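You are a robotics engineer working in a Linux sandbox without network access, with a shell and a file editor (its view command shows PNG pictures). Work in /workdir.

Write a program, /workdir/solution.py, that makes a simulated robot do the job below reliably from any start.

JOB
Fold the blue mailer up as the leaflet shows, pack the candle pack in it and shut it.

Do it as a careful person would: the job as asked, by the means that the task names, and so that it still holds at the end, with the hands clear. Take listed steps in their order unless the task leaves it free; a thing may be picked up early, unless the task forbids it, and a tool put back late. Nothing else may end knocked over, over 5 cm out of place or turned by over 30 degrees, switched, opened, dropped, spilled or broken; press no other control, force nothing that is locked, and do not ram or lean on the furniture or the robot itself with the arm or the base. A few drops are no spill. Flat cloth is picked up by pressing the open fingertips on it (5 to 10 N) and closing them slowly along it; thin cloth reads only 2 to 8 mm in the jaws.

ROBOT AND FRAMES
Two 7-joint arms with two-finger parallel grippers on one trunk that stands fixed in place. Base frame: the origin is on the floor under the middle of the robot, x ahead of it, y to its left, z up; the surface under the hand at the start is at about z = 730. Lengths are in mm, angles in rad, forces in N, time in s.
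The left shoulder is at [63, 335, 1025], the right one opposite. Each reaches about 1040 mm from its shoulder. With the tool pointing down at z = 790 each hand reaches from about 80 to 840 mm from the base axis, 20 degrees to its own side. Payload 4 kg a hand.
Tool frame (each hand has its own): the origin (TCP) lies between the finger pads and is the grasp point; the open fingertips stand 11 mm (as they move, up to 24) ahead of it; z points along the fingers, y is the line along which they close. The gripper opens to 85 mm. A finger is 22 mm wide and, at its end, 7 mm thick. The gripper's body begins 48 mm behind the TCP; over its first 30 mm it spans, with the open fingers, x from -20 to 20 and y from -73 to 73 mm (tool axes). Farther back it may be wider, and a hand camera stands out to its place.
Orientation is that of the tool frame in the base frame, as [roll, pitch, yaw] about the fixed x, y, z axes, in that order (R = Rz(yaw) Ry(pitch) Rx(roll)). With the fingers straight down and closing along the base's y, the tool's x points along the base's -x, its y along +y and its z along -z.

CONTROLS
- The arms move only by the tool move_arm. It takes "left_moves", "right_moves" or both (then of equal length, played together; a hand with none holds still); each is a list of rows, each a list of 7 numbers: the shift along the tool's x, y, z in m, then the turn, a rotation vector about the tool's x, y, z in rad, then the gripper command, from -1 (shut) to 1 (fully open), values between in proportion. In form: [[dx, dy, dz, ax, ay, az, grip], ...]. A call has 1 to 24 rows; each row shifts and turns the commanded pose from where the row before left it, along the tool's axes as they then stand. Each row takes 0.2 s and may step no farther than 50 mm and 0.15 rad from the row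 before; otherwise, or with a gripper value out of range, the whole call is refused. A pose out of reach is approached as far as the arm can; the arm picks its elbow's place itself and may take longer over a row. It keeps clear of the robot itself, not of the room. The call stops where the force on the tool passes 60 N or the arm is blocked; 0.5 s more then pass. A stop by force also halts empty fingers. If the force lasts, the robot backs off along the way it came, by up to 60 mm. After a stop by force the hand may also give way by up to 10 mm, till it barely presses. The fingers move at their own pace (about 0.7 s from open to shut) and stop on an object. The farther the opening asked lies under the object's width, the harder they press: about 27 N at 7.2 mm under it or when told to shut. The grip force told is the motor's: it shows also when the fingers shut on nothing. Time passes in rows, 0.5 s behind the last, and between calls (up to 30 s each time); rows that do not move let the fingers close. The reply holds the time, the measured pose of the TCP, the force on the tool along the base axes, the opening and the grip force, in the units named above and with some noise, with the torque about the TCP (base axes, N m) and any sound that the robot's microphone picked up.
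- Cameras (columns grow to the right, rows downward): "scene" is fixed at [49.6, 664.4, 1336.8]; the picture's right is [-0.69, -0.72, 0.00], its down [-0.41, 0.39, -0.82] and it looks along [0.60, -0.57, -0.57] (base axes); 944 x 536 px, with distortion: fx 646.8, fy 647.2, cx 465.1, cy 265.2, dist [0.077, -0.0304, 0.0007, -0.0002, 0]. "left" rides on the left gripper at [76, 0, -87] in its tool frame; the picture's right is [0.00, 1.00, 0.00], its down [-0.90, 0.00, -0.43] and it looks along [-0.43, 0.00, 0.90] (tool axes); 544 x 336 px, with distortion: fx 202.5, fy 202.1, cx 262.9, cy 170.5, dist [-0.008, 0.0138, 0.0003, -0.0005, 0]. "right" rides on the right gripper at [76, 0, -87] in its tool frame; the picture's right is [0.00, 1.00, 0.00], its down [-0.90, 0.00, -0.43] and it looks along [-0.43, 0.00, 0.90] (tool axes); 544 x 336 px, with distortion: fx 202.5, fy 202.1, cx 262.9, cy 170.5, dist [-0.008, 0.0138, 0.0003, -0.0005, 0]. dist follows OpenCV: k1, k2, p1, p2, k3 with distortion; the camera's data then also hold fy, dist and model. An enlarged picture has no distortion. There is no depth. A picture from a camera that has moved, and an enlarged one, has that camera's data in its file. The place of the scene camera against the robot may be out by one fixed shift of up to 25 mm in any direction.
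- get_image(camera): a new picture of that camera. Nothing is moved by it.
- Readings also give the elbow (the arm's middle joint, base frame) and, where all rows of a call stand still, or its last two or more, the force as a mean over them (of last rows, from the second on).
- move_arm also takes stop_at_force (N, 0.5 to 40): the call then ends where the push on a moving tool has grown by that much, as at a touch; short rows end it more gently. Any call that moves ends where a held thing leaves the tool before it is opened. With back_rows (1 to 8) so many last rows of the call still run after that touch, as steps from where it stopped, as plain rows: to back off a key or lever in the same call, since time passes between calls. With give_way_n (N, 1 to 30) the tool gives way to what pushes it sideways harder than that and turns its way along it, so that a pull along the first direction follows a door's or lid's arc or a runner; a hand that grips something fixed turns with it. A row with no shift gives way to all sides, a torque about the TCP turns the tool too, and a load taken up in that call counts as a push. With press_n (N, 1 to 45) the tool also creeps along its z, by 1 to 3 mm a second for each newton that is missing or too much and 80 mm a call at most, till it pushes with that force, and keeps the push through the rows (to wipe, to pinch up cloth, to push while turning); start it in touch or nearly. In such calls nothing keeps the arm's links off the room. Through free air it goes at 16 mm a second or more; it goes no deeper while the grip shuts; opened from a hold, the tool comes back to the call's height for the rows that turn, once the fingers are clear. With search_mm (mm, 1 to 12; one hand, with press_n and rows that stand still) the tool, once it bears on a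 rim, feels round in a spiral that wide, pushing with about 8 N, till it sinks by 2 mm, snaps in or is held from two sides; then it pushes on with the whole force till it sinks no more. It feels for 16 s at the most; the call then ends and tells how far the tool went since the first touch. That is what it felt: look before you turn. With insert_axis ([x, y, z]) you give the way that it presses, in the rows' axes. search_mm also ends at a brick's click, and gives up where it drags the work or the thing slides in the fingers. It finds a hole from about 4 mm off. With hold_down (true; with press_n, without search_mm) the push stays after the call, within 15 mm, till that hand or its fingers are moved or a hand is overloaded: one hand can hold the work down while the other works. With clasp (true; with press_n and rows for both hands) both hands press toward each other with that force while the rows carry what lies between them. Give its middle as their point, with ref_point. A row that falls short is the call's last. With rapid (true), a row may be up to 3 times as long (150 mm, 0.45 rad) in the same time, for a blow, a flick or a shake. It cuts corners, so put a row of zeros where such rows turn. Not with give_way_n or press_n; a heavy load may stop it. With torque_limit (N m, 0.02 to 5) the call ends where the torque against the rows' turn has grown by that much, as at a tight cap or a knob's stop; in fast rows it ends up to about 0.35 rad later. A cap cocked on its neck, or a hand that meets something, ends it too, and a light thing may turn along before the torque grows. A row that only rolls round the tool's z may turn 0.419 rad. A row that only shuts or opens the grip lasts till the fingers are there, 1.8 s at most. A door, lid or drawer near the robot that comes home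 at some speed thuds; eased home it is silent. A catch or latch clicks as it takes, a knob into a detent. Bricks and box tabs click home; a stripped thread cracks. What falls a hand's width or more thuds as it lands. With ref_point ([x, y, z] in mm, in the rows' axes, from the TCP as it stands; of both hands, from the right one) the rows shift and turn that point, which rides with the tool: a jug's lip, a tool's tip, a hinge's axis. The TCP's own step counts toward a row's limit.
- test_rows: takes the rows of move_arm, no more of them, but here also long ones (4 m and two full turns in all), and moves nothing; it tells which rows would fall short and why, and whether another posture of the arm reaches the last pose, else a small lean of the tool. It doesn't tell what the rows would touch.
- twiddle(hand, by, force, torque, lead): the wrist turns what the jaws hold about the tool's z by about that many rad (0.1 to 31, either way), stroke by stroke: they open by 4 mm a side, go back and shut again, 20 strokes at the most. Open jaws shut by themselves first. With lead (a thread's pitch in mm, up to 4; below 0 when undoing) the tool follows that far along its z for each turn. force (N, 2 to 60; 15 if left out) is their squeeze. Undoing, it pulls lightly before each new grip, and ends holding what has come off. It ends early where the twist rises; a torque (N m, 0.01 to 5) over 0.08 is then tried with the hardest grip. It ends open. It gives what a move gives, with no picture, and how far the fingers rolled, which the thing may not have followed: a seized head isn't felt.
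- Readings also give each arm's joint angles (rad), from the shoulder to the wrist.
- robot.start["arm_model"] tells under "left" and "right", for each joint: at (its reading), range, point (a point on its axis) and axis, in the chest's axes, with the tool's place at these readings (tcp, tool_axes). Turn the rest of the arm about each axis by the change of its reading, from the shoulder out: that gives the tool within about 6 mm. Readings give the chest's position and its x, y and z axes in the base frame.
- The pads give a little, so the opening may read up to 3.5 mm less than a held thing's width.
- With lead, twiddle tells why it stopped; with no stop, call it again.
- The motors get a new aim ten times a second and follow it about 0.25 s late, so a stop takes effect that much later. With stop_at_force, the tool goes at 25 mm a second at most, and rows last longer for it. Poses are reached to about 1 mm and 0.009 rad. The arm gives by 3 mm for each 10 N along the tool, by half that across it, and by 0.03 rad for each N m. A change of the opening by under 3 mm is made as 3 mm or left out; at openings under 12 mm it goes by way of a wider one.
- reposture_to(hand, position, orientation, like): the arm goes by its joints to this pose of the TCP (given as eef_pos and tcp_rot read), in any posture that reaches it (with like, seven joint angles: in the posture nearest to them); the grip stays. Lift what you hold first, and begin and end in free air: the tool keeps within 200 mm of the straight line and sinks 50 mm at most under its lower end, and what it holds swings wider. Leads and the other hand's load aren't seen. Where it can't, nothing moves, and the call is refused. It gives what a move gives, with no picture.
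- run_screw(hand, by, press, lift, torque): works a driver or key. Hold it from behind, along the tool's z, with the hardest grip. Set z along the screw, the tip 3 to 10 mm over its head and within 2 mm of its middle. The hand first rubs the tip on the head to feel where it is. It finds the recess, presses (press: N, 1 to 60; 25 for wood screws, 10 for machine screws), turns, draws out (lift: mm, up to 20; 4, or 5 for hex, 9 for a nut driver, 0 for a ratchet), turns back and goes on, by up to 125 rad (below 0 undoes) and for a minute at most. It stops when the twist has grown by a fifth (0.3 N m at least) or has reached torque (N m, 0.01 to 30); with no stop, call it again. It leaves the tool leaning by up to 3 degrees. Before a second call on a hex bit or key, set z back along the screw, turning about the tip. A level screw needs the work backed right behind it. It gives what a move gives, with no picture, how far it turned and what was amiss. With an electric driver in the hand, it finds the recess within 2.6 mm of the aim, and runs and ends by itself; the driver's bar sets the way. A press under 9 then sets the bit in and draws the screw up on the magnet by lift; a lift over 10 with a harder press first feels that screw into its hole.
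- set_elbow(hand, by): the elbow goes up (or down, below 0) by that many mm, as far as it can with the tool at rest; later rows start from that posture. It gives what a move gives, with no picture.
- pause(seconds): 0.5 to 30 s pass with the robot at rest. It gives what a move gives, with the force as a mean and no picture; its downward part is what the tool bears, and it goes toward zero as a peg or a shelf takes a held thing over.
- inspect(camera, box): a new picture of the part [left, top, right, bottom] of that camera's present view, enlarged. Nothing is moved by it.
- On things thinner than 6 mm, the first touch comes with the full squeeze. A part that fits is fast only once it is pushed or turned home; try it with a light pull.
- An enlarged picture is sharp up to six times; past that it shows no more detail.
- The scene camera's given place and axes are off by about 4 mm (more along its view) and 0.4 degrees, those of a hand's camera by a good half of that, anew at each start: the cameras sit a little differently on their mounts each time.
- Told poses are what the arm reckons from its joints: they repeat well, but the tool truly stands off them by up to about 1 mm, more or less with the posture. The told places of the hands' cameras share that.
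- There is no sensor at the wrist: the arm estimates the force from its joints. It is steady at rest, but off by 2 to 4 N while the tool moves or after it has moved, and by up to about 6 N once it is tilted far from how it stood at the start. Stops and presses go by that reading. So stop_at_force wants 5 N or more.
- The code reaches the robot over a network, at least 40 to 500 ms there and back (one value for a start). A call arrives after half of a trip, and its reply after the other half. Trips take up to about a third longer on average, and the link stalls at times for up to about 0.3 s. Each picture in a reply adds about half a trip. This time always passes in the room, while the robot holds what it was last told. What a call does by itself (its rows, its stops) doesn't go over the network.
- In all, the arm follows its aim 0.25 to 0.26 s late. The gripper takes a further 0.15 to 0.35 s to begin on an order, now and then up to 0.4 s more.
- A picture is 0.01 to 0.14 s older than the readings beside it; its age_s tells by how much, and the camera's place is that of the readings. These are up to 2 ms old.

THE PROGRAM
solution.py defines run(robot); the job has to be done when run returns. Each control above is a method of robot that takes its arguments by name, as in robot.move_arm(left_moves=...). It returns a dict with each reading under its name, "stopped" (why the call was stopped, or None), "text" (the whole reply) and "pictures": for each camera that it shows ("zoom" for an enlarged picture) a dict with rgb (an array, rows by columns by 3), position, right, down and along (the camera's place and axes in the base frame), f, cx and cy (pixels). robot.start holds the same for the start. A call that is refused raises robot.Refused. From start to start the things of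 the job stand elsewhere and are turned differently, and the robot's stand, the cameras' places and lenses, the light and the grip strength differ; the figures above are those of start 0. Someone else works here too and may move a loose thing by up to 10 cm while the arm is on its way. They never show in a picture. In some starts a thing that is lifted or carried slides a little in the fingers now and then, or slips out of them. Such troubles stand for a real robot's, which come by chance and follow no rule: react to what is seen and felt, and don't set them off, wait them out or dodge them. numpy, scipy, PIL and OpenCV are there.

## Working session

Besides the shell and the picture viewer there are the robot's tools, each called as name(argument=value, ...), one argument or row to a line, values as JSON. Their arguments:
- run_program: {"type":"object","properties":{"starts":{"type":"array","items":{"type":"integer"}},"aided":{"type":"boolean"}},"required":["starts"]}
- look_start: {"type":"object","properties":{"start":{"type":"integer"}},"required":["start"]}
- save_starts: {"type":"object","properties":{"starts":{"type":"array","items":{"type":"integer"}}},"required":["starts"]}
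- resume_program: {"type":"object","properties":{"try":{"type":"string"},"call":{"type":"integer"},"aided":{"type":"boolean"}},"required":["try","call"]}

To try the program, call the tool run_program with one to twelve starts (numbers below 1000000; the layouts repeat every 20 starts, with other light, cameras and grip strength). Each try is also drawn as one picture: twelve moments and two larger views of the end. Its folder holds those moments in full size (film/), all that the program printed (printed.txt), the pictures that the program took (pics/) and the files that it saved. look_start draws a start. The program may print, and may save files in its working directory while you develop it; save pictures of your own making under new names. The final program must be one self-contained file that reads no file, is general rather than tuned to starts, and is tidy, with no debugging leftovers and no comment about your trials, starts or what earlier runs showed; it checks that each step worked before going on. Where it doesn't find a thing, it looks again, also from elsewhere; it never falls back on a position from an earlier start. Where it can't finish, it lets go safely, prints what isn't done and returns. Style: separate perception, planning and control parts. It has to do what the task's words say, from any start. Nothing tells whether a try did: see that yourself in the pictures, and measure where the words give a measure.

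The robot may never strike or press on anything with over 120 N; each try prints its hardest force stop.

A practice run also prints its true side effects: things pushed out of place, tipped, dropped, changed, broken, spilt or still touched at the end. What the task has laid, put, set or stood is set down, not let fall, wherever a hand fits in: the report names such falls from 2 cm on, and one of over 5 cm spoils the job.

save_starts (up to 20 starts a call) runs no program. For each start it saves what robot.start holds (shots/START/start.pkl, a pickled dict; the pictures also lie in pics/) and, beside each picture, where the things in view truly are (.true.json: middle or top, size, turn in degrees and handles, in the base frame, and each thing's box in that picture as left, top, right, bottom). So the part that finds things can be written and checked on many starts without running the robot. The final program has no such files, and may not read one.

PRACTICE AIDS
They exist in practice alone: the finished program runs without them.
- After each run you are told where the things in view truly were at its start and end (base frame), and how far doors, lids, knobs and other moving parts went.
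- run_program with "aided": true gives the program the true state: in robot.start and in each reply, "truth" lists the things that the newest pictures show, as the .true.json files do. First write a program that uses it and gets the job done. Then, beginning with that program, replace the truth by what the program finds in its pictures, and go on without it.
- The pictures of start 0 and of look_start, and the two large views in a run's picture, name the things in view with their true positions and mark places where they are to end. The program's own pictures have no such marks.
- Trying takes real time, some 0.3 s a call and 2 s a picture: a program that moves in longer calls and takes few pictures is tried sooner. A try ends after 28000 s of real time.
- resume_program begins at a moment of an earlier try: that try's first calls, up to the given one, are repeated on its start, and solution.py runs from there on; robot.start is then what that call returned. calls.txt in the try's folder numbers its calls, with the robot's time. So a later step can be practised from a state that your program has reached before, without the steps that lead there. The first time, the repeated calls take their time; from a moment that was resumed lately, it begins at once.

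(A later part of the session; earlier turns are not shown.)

run_program(
  starts=[162005,173006,184007,195008,206011,217014,228018,239001,250002,261003,272019,283000],
)

```text
start 162005: the program ran to its end; ended at 606 s after 310 calls; force stops 0; side effects: none; picture: runs/059_start162005/film.png
truly, at the start (base frame, mm): blue mailer middle [389.0, 23.0, 731.0], turned -71.0 degrees; candle pack middle [582.0, -223.0, 748.0], turned 134.0 degrees; blue mailer inside top [392.0, 25.0, 733.0], turned -71.0 degrees; cooker leg middle [550.0, -365.0, 798.0], turned -90.0 degrees; cooker leg middle [595.0, -365.0, 798.0], turned -90.0 degrees; cooker leg middle [505.0, -365.0, 798.0], turned -90.0 degrees; cooker leg middle [460.0, -365.0, 798.0], turned -90.0 degrees; blue mailer left outer wall middle [349.0, 140.0, 731.0], turned to -0.0 degrees (shut 90.0, open 0.0); blue mailer left wall top middle [339.0, 169.0, 731.0], turned to 0.0 degrees (shut 90.0, open 0.0); blue mailer left inner wall middle [329.0, 198.0, 731.0], turned to 0.0 degrees (shut 90.0, open 0.0); blue mailer left back ear middle [429.0, 161.0, 731.0], turned to 0.0 degrees (shut 90.0, open 0.0); blue mailer left front ear middle [272.0, 107.0, 731.0], turned to -0.0 degrees (shut 90.0, open 0.0); blue mailer back wall middle [468.0, 51.0, 731.0], turned to -0.0 degrees (shut 90.0, open 0.0); blue mailer front wall middle [310.0, -4.0, 731.0], turned to 0.0 degrees (shut 90.0, open 0.0); blue mailer left lid wing middle [513.0, 177.0, 731.0], turned to 0.0 degrees (shut 90.0, open 0.0); blue mailer right inner wall middle [449.0, -151.0, 731.0], turned to 0.0 degrees (shut 90.0, open 0.0)
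truly, at the end (base frame, mm): blue mailer right wall top middle [545.0, -80.0, 787.0], turned to 85.1 degrees (shut 90.0, open 0.0); blue mailer left wall top middle [548.0, 105.0, 786.0], turned to 92.2 degrees (shut 90.0, open 0.0); cooker leg middle [505.0, -365.0, 798.0], turned -90.0 degrees; cooker leg middle [550.0, -365.0, 798.0], turned -90.0 degrees; cooker leg middle [460.0, -365.0, 798.0], turned -90.0 degrees; blue mailer right outer wall middle [545.0, -83.0, 759.0], turned to 89.5 degrees (shut 90.0, open 0.0); blue mailer left outer wall middle [548.0, 109.0, 759.0], turned to 89.5 degrees (shut 90.0, open 0.0); blue mailer right lid wing middle [546.0, -72.0, 764.0], turned to 88.8 degrees (shut 90.0, open 0.0); blue mailer left lid wing middle [549.0, 98.0, 764.0], turned to 88.8 degrees (shut 90.0, open 0.0); blue mailer right inner wall middle [545.0, -76.0, 760.0], turned to 94.1 degrees (shut 90.0, open 0.0); cooker leg middle [595.0, -365.0, 798.0], turned -90.0 degrees; blue mailer left inner wall middle [548.0, 102.0, 759.0], turned to 87.0 degrees (shut 90.0, open 0.0); link bar middle [512.0, 363.0, 748.0], turned -90.0 degrees; link bar middle [512.0, 403.0, 748.0], turned -90.0 degrees; slat clip middle [542.0, 453.0, 781.0], turned -90.0 degrees; blue mailer lid middle [547.0, 13.0, 784.0], turned to 91.3 degrees (shut 90.0, open 0.0)
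truly, parts that move: blue mailer left outer wall turns from 90 (shut) to 0 (open) degrees: -0 at the start, -0 to 90.5 on the way, 89.5 at the end; blue mailer left wall top turns from 90 (shut) to 0 (open) degrees: 0 at the start, 0 to 98.5 on the way, 92.2 at the end; blue mailer left inner wall turns from 90 (shut) to 0 (open) degrees: 0 at the start, 0 to 108.4 on the way, 87 at the end; blue mailer left back ear turns from 90 (shut) to 0 (open) degrees: 0 at the start, -30.2 to 161.4 on the way, 89.5 at the end; blue mailer left front ear turns from 90 (shut) to 0 (open) degrees: -0 at the start, -45.3 to 170 on the way, 89.5 at the end; blue mailer back wall turns from 90 (shut) to 0 (open) degrees: -0 at the start, -0 to 148.1 on the way, 91.1 at the end; blue mailer front wall turns from 90 (shut) to 0 (open) degrees: 0 at the start, 0 to 150.9 on the way, 89.3 at the end; blue mailer left lid wing turns from 90 (shut) to 0 (open) degrees: 0 at the start, -7.9 to 97.1 on the way, 88.8 at the end
The mailer is folded, packed and shut.

start 173006: the program ran to its end; ended at 551 s after 300 calls; force stops 0; side effects: none; picture: runs/059_start173006/film.png
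truly, at the start (base frame, mm): blue mailer middle [347.0, 83.0, 731.0], turned -77.0 degrees; candle pack middle [575.0, -123.0, 748.0], turned -137.0 degrees; blue mailer inside top [351.0, 84.0, 733.0], turned -77.0 degrees; cooker leg middle [550.0, -265.0, 798.0], turned -90.0 degrees; cooker leg middle [505.0, -265.0, 798.0], turned -90.0 degrees; cooker leg middle [595.0, -265.0, 798.0], turned -90.0 degrees; cooker leg middle [460.0, -265.0, 798.0], turned -90.0 degrees; blue mailer right back ear middle [453.0, -13.0, 731.0], turned to 0.0 degrees (shut 90.0, open 0.0); blue mailer right lid wing middle [533.0, 18.0, 731.0], turned to 0.0 degrees (shut 90.0, open 0.0); blue mailer right inner wall middle [388.0, -97.0, 731.0], turned to 0.0 degrees (shut 90.0, open 0.0); blue mailer right wall top middle [381.0, -68.0, 731.0], turned to 0.0 degrees (shut 90.0, open 0.0); blue mailer right outer wall middle [374.0, -38.0, 731.0], turned to -0.0 degrees (shut 90.0, open 0.0); blue mailer left back ear middle [402.0, 215.0, 731.0], turned to 0.0 degrees (shut 90.0, open 0.0); blue mailer back wall middle [429.0, 101.0, 731.0], turned to -0.0 degrees (shut 90.0, open 0.0); blue mailer left lid wing middle [488.0, 222.0, 731.0], turned to 0.0 degrees (shut 90.0, open 0.0); blue mailer lid middle [509.0, 119.0, 731.0], turned to -0.0 degrees (shut 90.0, open 0.0)
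truly, at the end (base frame, mm): cooker leg middle [505.0, -265.0, 798.0], turned -90.0 degrees; cooker leg middle [550.0, -265.0, 798.0], turned -90.0 degrees; cooker leg middle [460.0, -265.0, 798.0], turned -90.0 degrees; cooker leg middle [595.0, -265.0, 798.0], turned -90.0 degrees; blue mailer left wall top middle [554.0, 106.0, 787.0], turned to 88.0 degrees (shut 90.0, open 0.0); blue mailer right wall top middle [547.0, -79.0, 786.0], turned to 93.3 degrees (shut 90.0, open 0.0); blue mailer left outer wall middle [554.0, 109.0, 759.0], turned to 89.5 degrees (shut 90.0, open 0.0); blue mailer right outer wall middle [547.0, -83.0, 759.0], turned to 89.5 degrees (shut 90.0, open 0.0); blue mailer left lid wing middle [553.0, 98.0, 764.0], turned to 88.8 degrees (shut 90.0, open 0.0); blue mailer left inner wall middle [553.0, 102.0, 760.0], turned to 91.2 degrees (shut 90.0, open 0.0); blue mailer right lid wing middle [547.0, -71.0, 764.0], turned to 88.8 degrees (shut 90.0, open 0.0); blue mailer right inner wall middle [547.0, -75.0, 759.0], turned to 85.9 degrees (shut 90.0, open 0.0); wick knob middle [377.0, -305.0, 739.0], turned 90.0 degrees; blue mailer lid middle [551.0, 13.0, 784.0], turned to 91.1 degrees (shut 90.0, open 0.0); cooker top middle [537.0, -417.0, 744.0], turned -90.0 degrees; blue mailer front wall middle [493.0, 15.0, 759.0], turned to 89.1 degrees (shut 90.0, open 0.0)
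truly, parts that move: blue mailer right back ear turns from 90 (shut) to 0 (open) degrees: 0 at the start, -14.6 to 162.5 on the way, 89.5 at the end; blue mailer right lid wing turns from 90 (shut) to 0 (open) degrees: 0 at the start, 0 to 96.1 on the way, 88.8 at the end; blue mailer right inner wall turns from 90 (shut) to 0 (open) degrees: 0 at the start, 0 to 110.1 on the way, 85.9 at the end; blue mailer right wall top turns from 90 (shut) to 0 (open) degrees: 0 at the start, 0 to 98.8 on the way, 93.3 at the end; blue mailer right outer wall turns from 90 (shut) to 0 (open) degrees: -0 at the start, -0.1 to 90 on the way, 89.5 at the end; blue mailer left back ear turns from 90 (shut) to 0 (open) degrees: 0 at the start, -30.2 to 162.4 on the way, 89.5 at the end; blue mailer back wall turns from 90 (shut) to 0 (open) degrees: -0 at the start, -0 to 148.4 on the way, 91.4 at the end; blue mailer left lid wing turns from 90 (shut) to 0 (open) degrees: 0 at the start, -8.5 to 95.9 on the way, 88.8 at the end
The mailer is folded, packed and shut.

start 184007: the program ran to its end; ended at 576 s after 309 calls; force stops 0; side effects: none; picture: runs/059_start184007/film.png
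truly, at the start (base frame, mm): blue mailer middle [472.0, 178.0, 731.0], turned -68.0 degrees; candle pack middle [704.0, -28.0, 748.0], turned -110.0 degrees; blue mailer inside top [475.0, 180.0, 733.0], turned -68.0 degrees; blue mailer left lid wing middle [587.0, 339.0, 731.0], turned to 0.0 degrees (shut 90.0, open 0.0); link bar middle [612.0, 563.0, 748.0], turned -90.0 degrees; blue mailer left back ear middle [503.0, 318.0, 731.0], turned to 0.0 degrees (shut 90.0, open 0.0); link bar middle [612.0, 603.0, 748.0], turned -90.0 degrees; blue mailer left inner wall middle [401.0, 349.0, 731.0], turned to 0.0 degrees (shut 90.0, open 0.0); blue mailer left wall top middle [413.0, 321.0, 731.0], turned to 0.0 degrees (shut 90.0, open 0.0); slat clip middle [522.0, 653.0, 781.0], turned -90.0 degrees; slat clip middle [582.0, 653.0, 781.0], turned -90.0 degrees; blue mailer left outer wall middle [425.0, 292.0, 731.0], turned to -0.0 degrees (shut 90.0, open 0.0); slat clip middle [642.0, 653.0, 781.0], turned -90.0 degrees; blue mailer lid middle [626.0, 242.0, 731.0], turned to -0.0 degrees (shut 90.0, open 0.0); blue mailer back wall middle [550.0, 210.0, 731.0], turned to -0.0 degrees (shut 90.0, open 0.0); blue mailer tuck flap middle [698.0, 272.0, 731.0], turned to -0.0 degrees (shut 90.0, open 0.0)
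truly, at the end (base frame, mm): cooker leg middle [560.0, -165.0, 798.0], turned -90.0 degrees; cooker leg middle [605.0, -165.0, 798.0], turned -90.0 degrees; cooker leg middle [650.0, -165.0, 798.0], turned -90.0 degrees; blue mailer right wall top middle [571.0, -8.0, 787.0], turned to 84.9 degrees (shut 90.0, open 0.0); blue mailer left wall top middle [576.0, 177.0, 786.0], turned to 91.7 degrees (shut 90.0, open 0.0); cooker leg middle [695.0, -165.0, 798.0], turned -90.0 degrees; wick knob middle [477.0, -205.0, 739.0], turned 90.0 degrees; blue mailer right outer wall middle [571.0, -12.0, 759.0], turned to 89.5 degrees (shut 90.0, open 0.0); blue mailer left outer wall middle [576.0, 180.0, 759.0], turned to 89.5 degrees (shut 90.0, open 0.0); blue mailer right lid wing middle [572.0, -1.0, 764.0], turned to 88.8 degrees (shut 90.0, open 0.0); blue mailer right inner wall middle [571.0, -5.0, 760.0], turned to 94.4 degrees (shut 90.0, open 0.0); blue mailer left lid wing middle [576.0, 169.0, 764.0], turned to 88.8 degrees (shut 90.0, open 0.0); blue mailer left inner wall middle [576.0, 173.0, 759.0], turned to 87.6 degrees (shut 90.0, open 0.0); filler cap middle [477.0, -270.0, 741.0], turned 90.0 degrees; blue mailer lid middle [574.0, 84.0, 784.0], turned to 91.1 degrees (shut 90.0, open 0.0); cooker top middle [637.0, -317.0, 744.0], turned -90.0 degrees
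truly, parts that move: blue mailer left lid wing turns from 90 (shut) to 0 (open) degrees: 0 at the start, -8.1 to 95.5 on the way, 88.8 at the end; blue mailer left back ear turns from 90 (shut) to 0 (open) degrees: 0 at the start, -30.7 to 161.9 on the way, 89.5 at the end; blue mailer left inner wall turns from 90 (shut) to 0 (open) degrees: 0 at the start, 0 to 109.1 on the way, 87.6 at the end; blue mailer left wall top turns from 90 (shut) to 0 (open) degrees: 0 at the start, 0 to 98.6 on the way, 91.7 at the end; blue mailer left outer wall turns from 90 (shut) to 0 (open) degrees: -0 at the start, -0 to 90.2 on the way, 89.5 at the end; blue mailer lid turns from 90 (shut) to 0 (open) degrees: -0 at the start, -4.5 to 91.1 on the way, 91.1 at the end; blue mailer back wall turns from 90 (shut) to 0 (open) degrees: -0 at the start, -0 to 147.7 on the way, 91.3 at the end; blue mailer tuck flap turns from 90 (shut) to 0 (open) degrees: -0 at the start, -0 to 116.8 on the way, 88.5 at the end
The mailer is folded, packed and shut.

start 195008: the program ran to its end; ended at 601 s after 303 calls; force stops 0; side effects: none; picture: runs/059_start195008/film.png
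truly, at the start (base frame, mm): blue mailer middle [403.0, 125.0, 731.0], turned -71.0 degrees; candle pack middle [462.0, -119.0, 748.0], turned 14.0 degrees; blue mailer inside top [406.0, 127.0, 733.0], turned -71.0 degrees; cooker leg middle [505.0, -215.0, 798.0], turned -90.0 degrees; cooker leg middle [550.0, -215.0, 798.0], turned -90.0 degrees; cooker leg middle [460.0, -215.0, 798.0], turned -90.0 degrees; cooker leg middle [595.0, -215.0, 798.0], turned -90.0 degrees; blue mailer left back ear middle [443.0, 263.0, 731.0], turned to 0.0 degrees (shut 90.0, open 0.0); blue mailer left lid wing middle [528.0, 278.0, 731.0], turned to 0.0 degrees (shut 90.0, open 0.0); blue mailer back wall middle [482.0, 152.0, 731.0], turned to -0.0 degrees (shut 90.0, open 0.0); blue mailer lid middle [560.0, 179.0, 731.0], turned to -0.0 degrees (shut 90.0, open 0.0); blue mailer right inner wall middle [461.0, -50.0, 731.0], turned to 0.0 degrees (shut 90.0, open 0.0); wick knob middle [377.0, -255.0, 739.0], turned 90.0 degrees; blue mailer left outer wall middle [363.0, 242.0, 731.0], turned to -0.0 degrees (shut 90.0, open 0.0); blue mailer left wall top middle [353.0, 272.0, 731.0], turned to 0.0 degrees (shut 90.0, open 0.0); blue mailer right wall top middle [452.0, -21.0, 731.0], turned to 0.0 degrees (shut 90.0, open 0.0)
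truly, at the end (base frame, mm): cooker leg middle [505.0, -215.0, 798.0], turned -90.0 degrees; cooker leg middle [550.0, -215.0, 798.0], turned -90.0 degrees; cooker leg middle [460.0, -215.0, 798.0], turned -90.0 degrees; cooker leg middle [595.0, -215.0, 798.0], turned -90.0 degrees; blue mailer left wall top middle [561.0, 129.0, 786.0], turned to 92.6 degrees (shut 90.0, open 0.0); blue mailer right wall top middle [555.0, -57.0, 787.0], turned to 82.7 degrees (shut 90.0, open 0.0); blue mailer left outer wall middle [561.0, 132.0, 759.0], turned to 89.5 degrees (shut 90.0, open 0.0); blue mailer right outer wall middle [555.0, -60.0, 759.0], turned to 89.5 degrees (shut 90.0, open 0.0); blue mailer left lid wing middle [561.0, 121.0, 764.0], turned to 88.8 degrees (shut 90.0, open 0.0); blue mailer left inner wall middle [561.0, 125.0, 759.0], turned to 86.7 degrees (shut 90.0, open 0.0); blue mailer right lid wing middle [556.0, -49.0, 764.0], turned to 88.8 degrees (shut 90.0, open 0.0); blue mailer right inner wall middle [556.0, -53.0, 760.0], turned to 96.5 degrees (shut 90.0, open 0.0); wick knob middle [377.0, -255.0, 739.0], turned 90.0 degrees; cooker top middle [537.0, -367.0, 744.0], turned -90.0 degrees; blue mailer lid middle [559.0, 36.0, 784.0], turned to 91.4 degrees (shut 90.0, open 0.0); filler cap middle [377.0, -320.0, 741.0], turned 90.0 degrees
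truly, parts that move: blue mailer left back ear turns from 90 (shut) to 0 (open) degrees: 0 at the start, -31 to 160.3 on the way, 89.5 at the end; blue mailer left lid wing turns from 90 (shut) to 0 (open) degrees: 0 at the start, -9 to 96.2 on the way, 88.8 at the end; blue mailer back wall turns from 90 (shut) to 0 (open) degrees: -0 at the start, -0 to 148.1 on the way, 91.1 at the end; blue mailer lid turns from 90 (shut) to 0 (open) degrees: -0 at the start, -4.4 to 91.4 on the way, 91.4 at the end; blue mailer right inner wall turns from 90 (shut) to 0 (open) degrees: 0 at the start, -0.1 to 108.2 on the way, 96.5 at the end; blue mailer left outer wall turns from 90 (shut) to 0 (open) degrees: -0 at the start, -0 to 90.1 on the way, 89.5 at the end; blue mailer left wall top turns from 90 (shut) to 0 (open) degrees: 0 at the start, 0 to 98.2 on the way, 92.6 at the end; blue mailer right wall top turns from 90 (shut) to 0 (open) degrees: 0 at the start, 0 to 99.2 on the way, 82.7 at the end
The mailer is folded, packed and shut.

start 206011: the program ran to its end; ended at 550 s after 307 calls; force stops 0; side effects: none; picture: runs/059_start206011/film.png
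truly, at the start (base frame, mm): blue mailer middle [432.0, 143.0, 731.0], turned -58.0 degrees; candle pack middle [549.0, -100.0, 748.0], turned -3.0 degrees; blue mailer inside top [435.0, 145.0, 733.0], turned -58.0 degrees; cooker leg middle [510.0, -215.0, 798.0], turned -90.0 degrees; cooker leg middle [555.0, -215.0, 798.0], turned -90.0 degrees; cooker leg middle [600.0, -215.0, 798.0], turned -90.0 degrees; cooker leg middle [645.0, -215.0, 798.0], turned -90.0 degrees; blue mailer left lid wing middle [519.0, 320.0, 731.0], turned to 0.0 degrees (shut 90.0, open 0.0); wick knob middle [427.0, -255.0, 739.0], turned 90.0 degrees; blue mailer right inner wall middle [530.0, -14.0, 731.0], turned to 0.0 degrees (shut 90.0, open 0.0); blue mailer left back ear middle [440.0, 286.0, 731.0], turned to 0.0 degrees (shut 90.0, open 0.0); blue mailer lid middle [573.0, 231.0, 731.0], turned to -0.0 degrees (shut 90.0, open 0.0); blue mailer tuck flap middle [640.0, 273.0, 731.0], turned to -0.0 degrees (shut 90.0, open 0.0); blue mailer right wall top middle [514.0, 12.0, 731.0], turned to 0.0 degrees (shut 90.0, open 0.0); blue mailer back wall middle [503.0, 187.0, 731.0], turned to -0.0 degrees (shut 90.0, open 0.0); blue mailer right front ear middle [424.0, 0.0, 731.0], turned to -0.0 degrees (shut 90.0, open 0.0)
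truly, at the end (base frame, mm): cooker leg middle [510.0, -215.0, 798.0], turned -90.0 degrees; cooker leg middle [555.0, -215.0, 798.0], turned -90.0 degrees; cooker leg middle [600.0, -215.0, 798.0], turned -90.0 degrees; cooker leg middle [645.0, -215.0, 798.0], turned -90.0 degrees; blue mailer left wall top middle [562.0, 145.0, 786.0], turned to 92.3 degrees (shut 90.0, open 0.0); blue mailer right wall top middle [561.0, -40.0, 787.0], turned to 86.6 degrees (shut 90.0, open 0.0); blue mailer left outer wall middle [562.0, 148.0, 759.0], turned to 89.5 degrees (shut 90.0, open 0.0); blue mailer right outer wall middle [561.0, -44.0, 759.0], turned to 89.5 degrees (shut 90.0, open 0.0); blue mailer left lid wing middle [562.0, 137.0, 764.0], turned to 88.8 degrees (shut 90.0, open 0.0); blue mailer right lid wing middle [561.0, -33.0, 764.0], turned to 88.8 degrees (shut 90.0, open 0.0); blue mailer left inner wall middle [562.0, 141.0, 759.0], turned to 87.0 degrees (shut 90.0, open 0.0); blue mailer right inner wall middle [561.0, -37.0, 760.0], turned to 92.7 degrees (shut 90.0, open 0.0); wick knob middle [427.0, -255.0, 739.0], turned 90.0 degrees; filler cap middle [427.0, -320.0, 741.0], turned 90.0 degrees; blue mailer lid middle [562.0, 52.0, 784.0], turned to 91.2 degrees (shut 90.0, open 0.0); cooker top middle [587.0, -367.0, 744.0], turned -90.0 degrees
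truly, parts that move: blue mailer left lid wing turns from 90 (shut) to 0 (open) degrees: 0 at the start, -8.3 to 95.3 on the way, 88.8 at the end; blue mailer right inner wall turns from 90 (shut) to 0 (open) degrees: 0 at the start, 0 to 109 on the way, 92.7 at the end; blue mailer left back ear turns from 90 (shut) to 0 (open) degrees: 0 at the start, -30.3 to 162 on the way, 89.5 at the end; blue mailer lid turns from 90 (shut) to 0 (open) degrees: -0 at the start, -4.7 to 91.2 on the way, 91.2 at the end; blue mailer tuck flap turns from 90 (shut) to 0 (open) degrees: -0 at the start, -0 to 116.4 on the way, 88.3 at the end; blue mailer right wall top turns from 90 (shut) to 0 (open) degrees: 0 at the start, 0 to 98.8 on the way, 86.6 at the end; blue mailer back wall turns from 90 (shut) to 0 (open) degrees: -0 at the start, -0 to 147.9 on the way, 91.2 at the end; blue mailer right front ear turns from 90 (shut) to 0 (open) degrees: -0 at the start, -49.3 to 166.8 on the way, 89.5 at the end
The mailer is folded, packed and shut.

start 217014: the program ran to its end; ended at 620 s after 308 calls; force stops 0; side effects: none; picture: runs/059_start217014/film.png
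truly, at the start (base frame, mm): blue mailer middle [345.0, 44.0, 731.0], turned -81.0 degrees; candle pack middle [592.0, -238.0, 748.0], turned -79.0 degrees; blue mailer inside top [349.0, 45.0, 733.0], turned -81.0 degrees; blue mailer left lid wing middle [495.0, 173.0, 731.0], turned to 0.0 degrees (shut 90.0, open 0.0); cooker leg middle [500.0, -365.0, 798.0], turned -90.0 degrees; blue mailer lid middle [510.0, 70.0, 731.0], turned to -0.0 degrees (shut 90.0, open 0.0); cooker leg middle [455.0, -365.0, 798.0], turned -90.0 degrees; cooker leg middle [545.0, -365.0, 798.0], turned -90.0 degrees; blue mailer tuck flap middle [588.0, 82.0, 731.0], turned to -0.0 degrees (shut 90.0, open 0.0); blue mailer left back ear middle [409.0, 173.0, 731.0], turned to 0.0 degrees (shut 90.0, open 0.0); cooker leg middle [410.0, -365.0, 798.0], turned -90.0 degrees; blue mailer back wall middle [429.0, 57.0, 731.0], turned to -0.0 degrees (shut 90.0, open 0.0); blue mailer right lid wing middle [527.0, -33.0, 731.0], turned to 0.0 degrees (shut 90.0, open 0.0); blue mailer left outer wall middle [327.0, 166.0, 731.0], turned to -0.0 degrees (shut 90.0, open 0.0); link bar middle [462.0, 363.0, 748.0], turned -90.0 degrees; blue mailer left wall top middle [322.0, 197.0, 731.0], turned to 0.0 degrees (shut 90.0, open 0.0)
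truly, at the end (base frame, mm): blue mailer left wall top middle [547.0, 105.0, 787.0], turned to 86.3 degrees (shut 90.0, open 0.0); blue mailer right wall top middle [543.0, -81.0, 787.0], turned to 86.2 degrees (shut 90.0, open 0.0); cooker leg middle [500.0, -365.0, 798.0], turned -90.0 degrees; cooker leg middle [545.0, -365.0, 798.0], turned -90.0 degrees; cooker leg middle [455.0, -365.0, 798.0], turned -90.0 degrees; blue mailer left outer wall middle [547.0, 108.0, 759.0], turned to 89.5 degrees (shut 90.0, open 0.0); blue mailer right outer wall middle [542.0, -84.0, 759.0], turned to 89.5 degrees (shut 90.0, open 0.0); blue mailer left lid wing middle [547.0, 97.0, 764.0], turned to 88.8 degrees (shut 90.0, open 0.0); blue mailer right lid wing middle [543.0, -73.0, 764.0], turned to 88.8 degrees (shut 90.0, open 0.0); blue mailer left inner wall middle [547.0, 101.0, 760.0], turned to 92.9 degrees (shut 90.0, open 0.0); blue mailer right inner wall middle [543.0, -77.0, 760.0], turned to 93.1 degrees (shut 90.0, open 0.0); cooker leg middle [410.0, -365.0, 798.0], turned -90.0 degrees; link bar middle [462.0, 363.0, 748.0], turned -90.0 degrees; link bar middle [462.0, 403.0, 748.0], turned -90.0 degrees; blue mailer lid middle [545.0, 12.0, 784.0], turned to 91.3 degrees (shut 90.0, open 0.0); slat clip middle [492.0, 453.0, 781.0], turned -90.0 degrees
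truly, parts that move: blue mailer left lid wing turns from 90 (shut) to 0 (open) degrees: 0 at the start, -8.2 to 96.9 on the way, 88.8 at the end; blue mailer lid turns from 90 (shut) to 0 (open) degrees: -0 at the start, -4.6 to 91.3 on the way, 91.3 at the end; blue mailer tuck flap turns from 90 (shut) to 0 (open) degrees: -0 at the start, -0 to 114.7 on the way, 88.2 at the end; blue mailer left back ear turns from 90 (shut) to 0 (open) degrees: 0 at the start, -31.1 to 160.1 on the way, 89.5 at the end; blue mailer back wall turns from 90 (shut) to 0 (open) degrees: -0 at the start, -0 to 148 on the way, 91.1 at the end; blue mailer right lid wing turns from 90 (shut) to 0 (open) degrees: 0 at the start, -0.3 to 94.8 on the way, 88.8 at the end; blue mailer left outer wall turns from 90 (shut) to 0 (open) degrees: -0 at the start, -0 to 90.6 on the way, 89.5 at the end; blue mailer left wall top turns from 90 (shut) to 0 (open) degrees: 0 at the start, 0 to 98.9 on the way, 86.3 at the end
The mailer is folded, packed and shut.

start 228018: the program ran to its end; ended at 571 s after 314 calls; force stops 0; side effects: none; picture: runs/059_start228018/film.png
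truly, at the start (base frame, mm): blue mailer middle [355.0, 127.0, 731.0], turned -79.0 degrees; candle pack middle [512.0, -118.0, 748.0], turned -110.0 degrees; blue mailer inside top [359.0, 128.0, 733.0], turned -79.0 degrees; cooker leg middle [545.0, -265.0, 798.0], turned -90.0 degrees; cooker leg middle [500.0, -265.0, 798.0], turned -90.0 degrees; link bar middle [462.0, 463.0, 748.0], turned -90.0 degrees; cooker leg middle [455.0, -265.0, 798.0], turned -90.0 degrees; blue mailer left lid wing middle [498.0, 263.0, 731.0], turned to 0.0 degrees (shut 90.0, open 0.0); cooker leg middle [410.0, -265.0, 798.0], turned -90.0 degrees; link bar middle [462.0, 503.0, 748.0], turned -90.0 degrees; slat clip middle [492.0, 553.0, 781.0], turned -90.0 degrees; blue mailer left back ear middle [413.0, 258.0, 731.0], turned to 0.0 degrees (shut 90.0, open 0.0); slat clip middle [432.0, 553.0, 781.0], turned -90.0 degrees; louvre handle middle [554.0, 593.0, 776.0], turned 90.0 degrees; blue mailer right inner wall middle [392.0, -54.0, 731.0], turned to 0.0 degrees (shut 90.0, open 0.0); blue mailer right back ear middle [459.0, 28.0, 731.0], turned to 0.0 degrees (shut 90.0, open 0.0)
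truly, at the end (base frame, mm): cooker leg middle [500.0, -265.0, 798.0], turned -90.0 degrees; cooker leg middle [545.0, -265.0, 798.0], turned -90.0 degrees; cooker leg middle [455.0, -265.0, 798.0], turned -90.0 degrees; cooker leg middle [410.0, -265.0, 798.0], turned -90.0 degrees; blue mailer left wall top middle [540.0, 130.0, 787.0], turned to 87.1 degrees (shut 90.0, open 0.0); blue mailer right wall top middle [537.0, -55.0, 787.0], turned to 82.8 degrees (shut 90.0, open 0.0); blue mailer left outer wall middle [540.0, 133.0, 759.0], turned to 89.5 degrees (shut 90.0, open 0.0); blue mailer right outer wall middle [537.0, -59.0, 759.0], turned to 89.5 degrees (shut 90.0, open 0.0); blue mailer left lid wing middle [540.0, 122.0, 764.0], turned to 88.8 degrees (shut 90.0, open 0.0); blue mailer right lid wing middle [537.0, -48.0, 764.0], turned to 88.8 degrees (shut 90.0, open 0.0); blue mailer right inner wall middle [537.0, -52.0, 760.0], turned to 96.4 degrees (shut 90.0, open 0.0); blue mailer left inner wall middle [540.0, 126.0, 760.0], turned to 92.2 degrees (shut 90.0, open 0.0); blue mailer lid middle [539.0, 37.0, 784.0], turned to 91.2 degrees (shut 90.0, open 0.0); link bar middle [462.0, 463.0, 748.0], turned -90.0 degrees; blue mailer front wall middle [482.0, 38.0, 759.0], turned to 89.2 degrees (shut 90.0, open 0.0); blue mailer tuck flap middle [485.0, 38.0, 758.0], turned to 88.3 degrees (shut 90.0, open 0.0)
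truly, parts that move: blue mailer left lid wing turns from 90 (shut) to 0 (open) degrees: 0 at the start, -7.7 to 96.3 on the way, 88.8 at the end; blue mailer left back ear turns from 90 (shut) to 0 (open) degrees: 0 at the start, -30.5 to 162.3 on the way, 89.5 at the end; blue mailer right inner wall turns from 90 (shut) to 0 (open) degrees: 0 at the start, 0 to 109.1 on the way, 96.4 at the end; blue mailer right back ear turns from 90 (shut) to 0 (open) degrees: 0 at the start, -16 to 162.5 on the way, 89.5 at the end; blue mailer left wall top turns from 90 (shut) to 0 (open) degrees: 0 at the start, 0 to 99 on the way, 87.1 at the end; blue mailer left inner wall turns from 90 (shut) to 0 (open) degrees: 0 at the start, 0 to 107.1 on the way, 92.2 at the end; blue mailer left outer wall turns from 90 (shut) to 0 (open) degrees: -0 at the start, -0 to 90.4 on the way, 89.5 at the end; blue mailer back wall turns from 90 (shut) to 0 (open) degrees: -0 at the start, -0 to 148.9 on the way, 91.2 at the end
The mailer is folded, packed and shut.

start 239001: the program ran to its end; ended at 555 s after 311 calls; force stops 0; side effects: none; picture: runs/059_start239001/film.png
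truly, at the start (base frame, mm): blue mailer middle [354.0, 77.0, 731.0], turned -82.0 degrees; candle pack middle [544.0, -182.0, 748.0], turned 122.0 degrees; blue mailer inside top [358.0, 77.0, 733.0], turned -82.0 degrees; blue mailer left lid wing middle [506.0, 203.0, 731.0], turned to 0.0 degrees (shut 90.0, open 0.0); cooker leg middle [500.0, -315.0, 798.0], turned -90.0 degrees; cooker leg middle [455.0, -315.0, 798.0], turned -90.0 degrees; blue mailer left back ear middle [420.0, 204.0, 731.0], turned to 0.0 degrees (shut 90.0, open 0.0); cooker leg middle [545.0, -315.0, 798.0], turned -90.0 degrees; blue mailer lid middle [519.0, 99.0, 731.0], turned to -0.0 degrees (shut 90.0, open 0.0); cooker leg middle [410.0, -315.0, 798.0], turned -90.0 degrees; blue mailer tuck flap middle [597.0, 110.0, 731.0], turned to -0.0 degrees (shut 90.0, open 0.0); blue mailer back wall middle [438.0, 88.0, 731.0], turned to -0.0 degrees (shut 90.0, open 0.0); blue mailer left outer wall middle [338.0, 199.0, 731.0], turned to -0.0 degrees (shut 90.0, open 0.0); blue mailer left wall top middle [334.0, 230.0, 731.0], turned to 0.0 degrees (shut 90.0, open 0.0); box leaflet middle [739.0, 77.0, 863.0], turned -91.0 degrees; blue mailer left inner wall middle [329.0, 260.0, 731.0], turned to 0.0 degrees (shut 90.0, open 0.0)
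truly, at the end (base frame, mm): blue mailer middle [537.0, 11.0, 731.0], turned -92.0 degrees; cooker leg middle [500.0, -315.0, 798.0], turned -90.0 degrees; cooker leg middle [545.0, -315.0, 798.0], turned -90.0 degrees; cooker leg middle [455.0, -315.0, 798.0], turned -90.0 degrees; cooker leg middle [410.0, -315.0, 798.0], turned -90.0 degrees; blue mailer right wall top middle [534.0, -81.0, 787.0], turned to 87.7 degrees (shut 90.0, open 0.0); blue mailer left wall top middle [540.0, 104.0, 786.0], turned to 92.9 degrees (shut 90.0, open 0.0); blue mailer right outer wall middle [534.0, -85.0, 759.0], turned to 89.5 degrees (shut 90.0, open 0.0); blue mailer right front ear middle [502.0, -80.0, 758.0], turned to 89.5 degrees (shut 90.0, open 0.0); blue mailer left outer wall middle [540.0, 107.0, 759.0], turned to 89.5 degrees (shut 90.0, open 0.0); blue mailer right lid wing middle [534.0, -73.0, 764.0], turned to 88.8 degrees (shut 90.0, open 0.0); blue mailer right inner wall middle [534.0, -77.0, 760.0], turned to 91.6 degrees (shut 90.0, open 0.0); blue mailer left lid wing middle [540.0, 96.0, 764.0], turned to 88.8 degrees (shut 90.0, open 0.0); blue mailer left inner wall middle [540.0, 100.0, 759.0], turned to 86.3 degrees (shut 90.0, open 0.0); link bar middle [462.0, 413.0, 748.0], turned -90.0 degrees; blue mailer lid middle [537.0, 11.0, 784.0], turned to 91.1 degrees (shut 90.0, open 0.0)
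truly, parts that move: blue mailer left lid wing turns from 90 (shut) to 0 (open) degrees: 0 at the start, -8.7 to 95.7 on the way, 88.8 at the end; blue mailer left back ear turns from 90 (shut) to 0 (open) degrees: 0 at the start, -30.8 to 160.4 on the way, 89.5 at the end; blue mailer lid turns from 90 (shut) to 0 (open) degrees: -0 at the start, -4.1 to 91.1 on the way, 91.1 at the end; blue mailer tuck flap turns from 90 (shut) to 0 (open) degrees: -0 at the start, -0 to 116.9 on the way, 88.4 at the end; blue mailer back wall turns from 90 (shut) to 0 (open) degrees: -0 at the start, -0 to 148.1 on the way, 91.3 at the end; blue mailer left outer wall turns from 90 (shut) to 0 (open) degrees: -0 at the start, -0 to 90 on the way, 89.5 at the end; blue mailer left wall top turns from 90 (shut) to 0 (open) degrees: 0 at the start, 0 to 98.3 on the way, 92.9 at the end; blue mailer left inner wall turns from 90 (shut) to 0 (open) degrees: 0 at the start, 0 to 109.1 on the way, 86.3 at the end
The mailer is folded, packed and shut.

start 250002: the program ran to its end; ended at 547 s after 307 calls; force stops 0; side effects: none; picture: runs/059_start250002/film.png
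truly, at the start (base frame, mm): blue mailer middle [374.0, -99.0, 731.0], turned -76.0 degrees; candle pack middle [567.0, -274.0, 748.0], turned 18.0 degrees; blue mailer inside top [378.0, -98.0, 733.0], turned -76.0 degrees; cooker leg middle [505.0, -365.0, 798.0], turned -90.0 degrees; cooker leg middle [460.0, -365.0, 798.0], turned -90.0 degrees; cooker leg middle [550.0, -365.0, 798.0], turned -90.0 degrees; cooker leg middle [595.0, -365.0, 798.0], turned -90.0 degrees; blue mailer left back ear middle [426.0, 35.0, 731.0], turned to 0.0 degrees (shut 90.0, open 0.0); blue mailer left lid wing middle [511.0, 43.0, 731.0], turned to 0.0 degrees (shut 90.0, open 0.0); blue mailer back wall middle [456.0, -78.0, 731.0], turned to -0.0 degrees (shut 90.0, open 0.0); blue mailer lid middle [536.0, -59.0, 731.0], turned to -0.0 degrees (shut 90.0, open 0.0); blue mailer left outer wall middle [344.0, 21.0, 731.0], turned to -0.0 degrees (shut 90.0, open 0.0); wick knob middle [377.0, -405.0, 739.0], turned 90.0 degrees; blue mailer left wall top middle [337.0, 51.0, 731.0], turned to 0.0 degrees (shut 90.0, open 0.0); cooker top middle [537.0, -517.0, 744.0], turned -90.0 degrees; filler cap middle [377.0, -470.0, 741.0], turned 90.0 degrees
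truly, at the end (base frame, mm): blue mailer left wall top middle [554.0, 101.0, 787.0], turned to 83.9 degrees (shut 90.0, open 0.0); blue mailer right wall top middle [549.0, -84.0, 787.0], turned to 87.6 degrees (shut 90.0, open 0.0); cooker leg middle [505.0, -365.0, 798.0], turned -90.0 degrees; cooker leg middle [550.0, -365.0, 798.0], turned -90.0 degrees; cooker leg middle [460.0, -365.0, 798.0], turned -90.0 degrees; cooker leg middle [595.0, -365.0, 798.0], turned -90.0 degrees; blue mailer left outer wall middle [554.0, 105.0, 759.0], turned to 89.5 degrees (shut 90.0, open 0.0); blue mailer right outer wall middle [549.0, -87.0, 759.0], turned to 89.5 degrees (shut 90.0, open 0.0); blue mailer left lid wing middle [554.0, 94.0, 764.0], turned to 88.8 degrees (shut 90.0, open 0.0); blue mailer right lid wing middle [550.0, -76.0, 764.0], turned to 88.8 degrees (shut 90.0, open 0.0); blue mailer left inner wall middle [554.0, 98.0, 760.0], turned to 95.3 degrees (shut 90.0, open 0.0); blue mailer right inner wall middle [549.0, -80.0, 760.0], turned to 91.7 degrees (shut 90.0, open 0.0); link bar middle [512.0, 363.0, 748.0], turned -90.0 degrees; link bar middle [512.0, 403.0, 748.0], turned -90.0 degrees; blue mailer lid middle [552.0, 9.0, 784.0], turned to 91.2 degrees (shut 90.0, open 0.0); slat clip middle [542.0, 453.0, 781.0], turned -90.0 degrees
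truly, parts that move: blue mailer left back ear turns from 90 (shut) to 0 (open) degrees: 0 at the start, -30.9 to 160 on the way, 89.5 at the end; blue mailer left lid wing turns from 90 (shut) to 0 (open) degrees: 0 at the start, -7.7 to 95.9 on the way, 88.8 at the end; blue mailer back wall turns from 90 (shut) to 0 (open) degrees: -0 at the start, -0 to 148.2 on the way, 91.2 at the end; blue mailer lid turns from 90 (shut) to 0 (open) degrees: -0 at the start, -4.5 to 91.2 on the way, 91.2 at the end; blue mailer left outer wall turns from 90 (shut) to 0 (open) degrees: -0 at the start, -0 to 90.3 on the way, 89.5 at the end; blue mailer left wall top turns from 90 (shut) to 0 (open) degrees: 0 at the start, 0 to 98.9 on the way, 83.9 at the end; blue mailer right inner wall turns from 90 (shut) to 0 (open) degrees: 0 at the start, 0 to 109.1 on the way, 91.7 at the end; blue mailer left inner wall turns from 90 (shut) to 0 (open) degrees: 0 at the start, 0 to 108.8 on the way, 95.3 at the end
The mailer is folded, packed and shut.

start 261003: the program ran to its end; ended at 570 s after 302 calls; force stops 0; side effects: none; picture: runs/059_start261003/film.png
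truly, at the start (base frame, mm): blue mailer middle [426.0, 18.0, 731.0], turned 6.0 degrees; candle pack middle [496.0, -152.0, 748.0], turned 175.0 degrees; blue mailer inside top [426.0, 22.0, 733.0], turned 6.0 degrees; cooker leg middle [505.0, -315.0, 798.0], turned -90.0 degrees; cooker leg middle [460.0, -315.0, 798.0], turned -90.0 degrees; cooker leg middle [550.0, -315.0, 798.0], turned -90.0 degrees; cooker leg middle [595.0, -315.0, 798.0], turned -90.0 degrees; blue mailer front wall middle [435.0, -65.0, 731.0], turned to 0.0 degrees (shut 90.0, open 0.0); blue mailer right front ear middle [551.0, -53.0, 731.0], turned to -0.0 degrees (shut 90.0, open 0.0); blue mailer right lid wing middle [514.0, 195.0, 731.0], turned to 0.0 degrees (shut 90.0, open 0.0); wick knob middle [377.0, -355.0, 739.0], turned 90.0 degrees; blue mailer right back ear middle [535.0, 112.0, 731.0], turned to 0.0 degrees (shut 90.0, open 0.0); blue mailer lid middle [410.0, 184.0, 731.0], turned to -0.0 degrees (shut 90.0, open 0.0); blue mailer back wall middle [418.0, 102.0, 731.0], turned to -0.0 degrees (shut 90.0, open 0.0); blue mailer left front ear middle [318.0, -76.0, 731.0], turned to -0.0 degrees (shut 90.0, open 0.0); blue mailer tuck flap middle [402.0, 262.0, 731.0], turned to -0.0 degrees (shut 90.0, open 0.0)
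truly, at the end (base frame, mm): cooker leg middle [505.0, -315.0, 798.0], turned -90.0 degrees; cooker leg middle [550.0, -315.0, 798.0], turned -90.0 degrees; cooker leg middle [460.0, -315.0, 798.0], turned -90.0 degrees; cooker leg middle [595.0, -315.0, 798.0], turned -90.0 degrees; blue mailer right wall top middle [549.0, -81.0, 787.0], turned to 86.2 degrees (shut 90.0, open 0.0); blue mailer left wall top middle [554.0, 104.0, 786.0], turned to 91.5 degrees (shut 90.0, open 0.0); blue mailer right outer wall middle [549.0, -84.0, 759.0], turned to 89.5 degrees (shut 90.0, open 0.0); blue mailer left outer wall middle [554.0, 108.0, 759.0], turned to 89.5 degrees (shut 90.0, open 0.0); blue mailer right lid wing middle [549.0, -73.0, 764.0], turned to 88.8 degrees (shut 90.0, open 0.0); blue mailer left lid wing middle [554.0, 96.0, 764.0], turned to 88.8 degrees (shut 90.0, open 0.0); blue mailer right inner wall middle [549.0, -77.0, 760.0], turned to 93.1 degrees (shut 90.0, open 0.0); blue mailer left inner wall middle [554.0, 100.0, 759.0], turned to 87.8 degrees (shut 90.0, open 0.0); link bar middle [512.0, 413.0, 748.0], turned -90.0 degrees; blue mailer lid middle [552.0, 12.0, 784.0], turned to 91.4 degrees (shut 90.0, open 0.0); wick knob middle [377.0, -355.0, 739.0], turned 90.0 degrees; blue mailer front wall middle [495.0, 13.0, 759.0], turned to 89.3 degrees (shut 90.0, open 0.0)
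truly, parts that move: blue mailer front wall turns from 90 (shut) to 0 (open) degrees: 0 at the start, 0 to 149.8 on the way, 89.3 at the end; blue mailer right front ear turns from 90 (shut) to 0 (open) degrees: -0 at the start, -40.7 to 168.6 on the way, 89.5 at the end; blue mailer right lid wing turns from 90 (shut) to 0 (open) degrees: 0 at the start, 0 to 95.3 on the way, 88.8 at the end; blue mailer right back ear turns from 90 (shut) to 0 (open) degrees: 0 at the start, -13.5 to 161.4 on the way, 89.5 at the end; blue mailer lid turns from 90 (shut) to 0 (open) degrees: -0 at the start, -4.1 to 91.4 on the way, 91.4 at the end; blue mailer back wall turns from 90 (shut) to 0 (open) degrees: -0 at the start, -0 to 147.9 on the way, 91.1 at the end; blue mailer left front ear turns from 90 (shut) to 0 (open) degrees: -0 at the start, -40.7 to 169.9 on the way, 89.5 at the end; blue mailer tuck flap turns from 90 (shut) to 0 (open) degrees: -0 at the start, -0 to 114.2 on the way, 88.1 at the end
The mailer is folded, packed and shut.

start 272019: the program ran to its end; ended at 563 s after 308 calls; force stops 0; side effects: none; picture: runs/059_start272019/film.png
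truly, at the start (base frame, mm): blue mailer middle [505.0, 204.0, 731.0], turned 8.0 degrees; candle pack middle [581.0, -13.0, 748.0], turned 10.0 degrees; blue mailer inside top [505.0, 208.0, 733.0], turned 8.0 degrees; blue mailer left inner wall middle [323.0, 178.0, 731.0], turned to -0.0 degrees (shut 90.0, open 0.0); blue mailer left wall top middle [353.0, 182.0, 731.0], turned to -0.0 degrees (shut 90.0, open 0.0); cooker leg middle [510.0, -215.0, 798.0], turned -90.0 degrees; blue mailer left front ear middle [401.0, 106.0, 731.0], turned to -0.0 degrees (shut 90.0, open 0.0); blue mailer left outer wall middle [383.0, 187.0, 731.0], turned to -0.0 degrees (shut 90.0, open 0.0); blue mailer left back ear middle [378.0, 269.0, 731.0], turned to 0.0 degrees (shut 90.0, open 0.0); cooker leg middle [555.0, -215.0, 798.0], turned -90.0 degrees; blue mailer left lid wing middle [378.0, 355.0, 731.0], turned to 0.0 degrees (shut 90.0, open 0.0); blue mailer front wall middle [517.0, 121.0, 731.0], turned to 0.0 degrees (shut 90.0, open 0.0); cooker leg middle [600.0, -215.0, 798.0], turned -90.0 degrees; wick knob middle [427.0, -255.0, 739.0], turned 90.0 degrees; blue mailer back wall middle [494.0, 287.0, 731.0], turned to -0.0 degrees (shut 90.0, open 0.0); blue mailer lid middle [482.0, 369.0, 731.0], turned to -0.0 degrees (shut 90.0, open 0.0)
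truly, at the end (base frame, mm): cooker leg middle [555.0, -215.0, 798.0], turned -90.0 degrees; cooker leg middle [510.0, -215.0, 798.0], turned -90.0 degrees; cooker leg middle [600.0, -215.0, 798.0], turned -90.0 degrees; cooker leg middle [645.0, -215.0, 798.0], turned -90.0 degrees; blue mailer right wall top middle [573.0, -8.0, 787.0], turned to 88.2 degrees (shut 90.0, open 0.0); blue mailer left wall top middle [575.0, 178.0, 787.0], turned to 89.7 degrees (shut 90.0, open 0.0); blue mailer right outer wall middle [573.0, -11.0, 759.0], turned to 89.5 degrees (shut 90.0, open 0.0); blue mailer left outer wall middle [575.0, 181.0, 759.0], turned to 89.5 degrees (shut 90.0, open 0.0); blue mailer right lid wing middle [573.0, 0.0, 764.0], turned to 88.8 degrees (shut 90.0, open 0.0); blue mailer left lid wing middle [575.0, 170.0, 764.0], turned to 88.8 degrees (shut 90.0, open 0.0); blue mailer right inner wall middle [573.0, -4.0, 760.0], turned to 91.0 degrees (shut 90.0, open 0.0); blue mailer left inner wall middle [575.0, 174.0, 760.0], turned to 89.5 degrees (shut 90.0, open 0.0); wick knob middle [427.0, -255.0, 739.0], turned 90.0 degrees; blue mailer lid middle [574.0, 85.0, 784.0], turned to 91.0 degrees (shut 90.0, open 0.0); link bar middle [562.0, 513.0, 748.0], turned -90.0 degrees; blue mailer front wall middle [517.0, 86.0, 759.0], turned to 89.1 degrees (shut 90.0, open 0.0)
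truly, parts that move: blue mailer left inner wall turns from 90 (shut) to 0 (open) degrees: -0 at the start, -0 to 108.7 on the way, 89.5 at the end; blue mailer left wall top turns from 90 (shut) to 0 (open) degrees: -0 at the start, -0 to 98.9 on the way, 89.7 at the end; blue mailer left front ear turns from 90 (shut) to 0 (open) degrees: -0 at the start, -52.1 to 169.4 on the way, 89.5 at the end; blue mailer left outer wall turns from 90 (shut) to 0 (open) degrees: -0 at the start, -0 to 90.2 on the way, 89.5 at the end; blue mailer left back ear turns from 90 (shut) to 0 (open) degrees: 0 at the start, -30.5 to 161.3 on the way, 89.5 at the end; blue mailer left lid wing turns from 90 (shut) to 0 (open) degrees: 0 at the start, -7.9 to 96.8 on the way, 88.8 at the end; blue mailer front wall turns from 90 (shut) to 0 (open) degrees: 0 at the start, 0 to 152.8 on the way, 89.1 at the end; blue mailer back wall turns from 90 (shut) to 0 (open) degrees: -0 at the start, -0 to 148.9 on the way, 91.4 at the end
The mailer is folded, packed and shut.

start 283000: the program ran to its end; ended at 581 s after 302 calls; force stops 0; side effects: none; picture: runs/059_start283000/film.png
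truly, at the start (base frame, mm): blue mailer middle [413.0, 125.0, 731.0], turned -102.0 degrees; candle pack middle [626.0, -89.0, 748.0], turned 69.0 degrees; blue mailer inside top [417.0, 124.0, 733.0], turned -102.0 degrees; cooker leg middle [510.0, -215.0, 798.0], turned -90.0 degrees; cooker leg middle [555.0, -215.0, 798.0], turned -90.0 degrees; cooker leg middle [600.0, -215.0, 798.0], turned -90.0 degrees; cooker leg middle [645.0, -215.0, 798.0], turned -90.0 degrees; blue mailer right lid wing middle [554.0, -14.0, 731.0], turned to 0.0 degrees (shut 90.0, open 0.0); blue mailer right back ear middle [468.0, -8.0, 731.0], turned to 0.0 degrees (shut 90.0, open 0.0); blue mailer left inner wall middle [453.0, 305.0, 731.0], turned to 0.0 degrees (shut 90.0, open 0.0); blue mailer left wall top middle [446.0, 275.0, 731.0], turned to 0.0 degrees (shut 90.0, open 0.0); blue mailer left outer wall middle [439.0, 245.0, 731.0], turned to -0.0 degrees (shut 90.0, open 0.0); wick knob middle [427.0, -255.0, 739.0], turned 90.0 degrees; blue mailer right inner wall middle [373.0, -56.0, 731.0], turned to 0.0 degrees (shut 90.0, open 0.0); blue mailer left back ear middle [519.0, 221.0, 731.0], turned to 0.0 degrees (shut 90.0, open 0.0); blue mailer left front ear middle [357.0, 257.0, 731.0], turned to -0.0 degrees (shut 90.0, open 0.0)
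truly, at the end (base frame, mm): cooker leg middle [510.0, -215.0, 798.0], turned -90.0 degrees; cooker leg middle [555.0, -215.0, 798.0], turned -90.0 degrees; cooker leg middle [600.0, -215.0, 798.0], turned -90.0 degrees; cooker leg middle [645.0, -215.0, 798.0], turned -90.0 degrees; blue mailer right wall top middle [554.0, -53.0, 787.0], turned to 84.5 degrees (shut 90.0, open 0.0); blue mailer left wall top middle [558.0, 132.0, 786.0], turned to 90.8 degrees (shut 90.0, open 0.0); blue mailer right outer wall middle [554.0, -57.0, 759.0], turned to 89.5 degrees (shut 90.0, open 0.0); blue mailer left outer wall middle [558.0, 135.0, 759.0], turned to 89.5 degrees (shut 90.0, open 0.0); blue mailer right lid wing middle [554.0, -45.0, 764.0], turned to 88.8 degrees (shut 90.0, open 0.0); blue mailer left lid wing middle [557.0, 124.0, 764.0], turned to 88.8 degrees (shut 90.0, open 0.0); blue mailer right inner wall middle [554.0, -49.0, 760.0], turned to 94.8 degrees (shut 90.0, open 0.0); blue mailer left inner wall middle [558.0, 128.0, 759.0], turned to 88.5 degrees (shut 90.0, open 0.0); wick knob middle [427.0, -255.0, 739.0], turned 90.0 degrees; filler cap middle [427.0, -320.0, 741.0], turned 90.0 degrees; blue mailer lid middle [556.0, 39.0, 784.0], turned to 91.1 degrees (shut 90.0, open 0.0); cooker top middle [587.0, -367.0, 744.0], turned -90.0 degrees
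truly, parts that move: blue mailer right lid wing turns from 90 (shut) to 0 (open) degrees: 0 at the start, -0.4 to 94.9 on the way, 88.8 at the end; blue mailer right back ear turns from 90 (shut) to 0 (open) degrees: 0 at the start, -15 to 162.5 on the way, 89.5 at the end; blue mailer left inner wall turns from 90 (shut) to 0 (open) degrees: 0 at the start, 0 to 109.3 on the way, 88.5 at the end; blue mailer left wall top turns from 90 (shut) to 0 (open) degrees: 0 at the start, 0 to 99 on the way, 90.8 at the end; blue mailer left outer wall turns from 90 (shut) to 0 (open) degrees: -0 at the start, -0 to 90.4 on the way, 89.5 at the end; blue mailer right inner wall turns from 90 (shut) to 0 (open) degrees: 0 at the start, 0 to 109.5 on the way, 94.8 at the end; blue mailer left back ear turns from 90 (shut) to 0 (open) degrees: 0 at the start, -29.8 to 160.4 on the way, 89.5 at the end; blue mailer left front ear turns from 90 (shut) to 0 (open) degrees: -0 at the start, -42.7 to 168.2 on the way, 89.5 at the end
The mailer is folded, packed and shut.
```

```bash
cd /workdir; cmp solution.py old/final_b.py && echo same; for d in runs/059_start*; do echo "$d: $(cat $d/printed.txt | tr '\n' '|')"; done; ls runs/059_start162005/film
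```

```text
same
runs/059_start162005: The mailer is folded, packed and shut.|
runs/059_start173006: The mailer is folded, packed and shut.|
runs/059_start184007: The mailer is folded, packed and shut.|
runs/059_start195008: The mailer is folded, packed and shut.|
runs/059_start206011: The mailer is folded, packed and shut.|
runs/059_start217014: The mailer is folded, packed and shut.|
runs/059_start228018: The mailer is folded, packed and shut.|
runs/059_start239001: The mailer is folded, packed and shut.|
runs/059_start250002: The mailer is folded, packed and shut.|
runs/059_start261003: The mailer is folded, packed and shut.|
runs/059_start272019: The mailer is folded, packed and shut.|
runs/059_start283000: The mailer is folded, packed and shut.|
00_0s.png
01_32s.png
02_55s.png
03_76s.png
04_108s.png
05_169s.png
06_225s.png
07_282s.png
08_352s.png
09_412s.png
10_512s.png
11_606s.png
```

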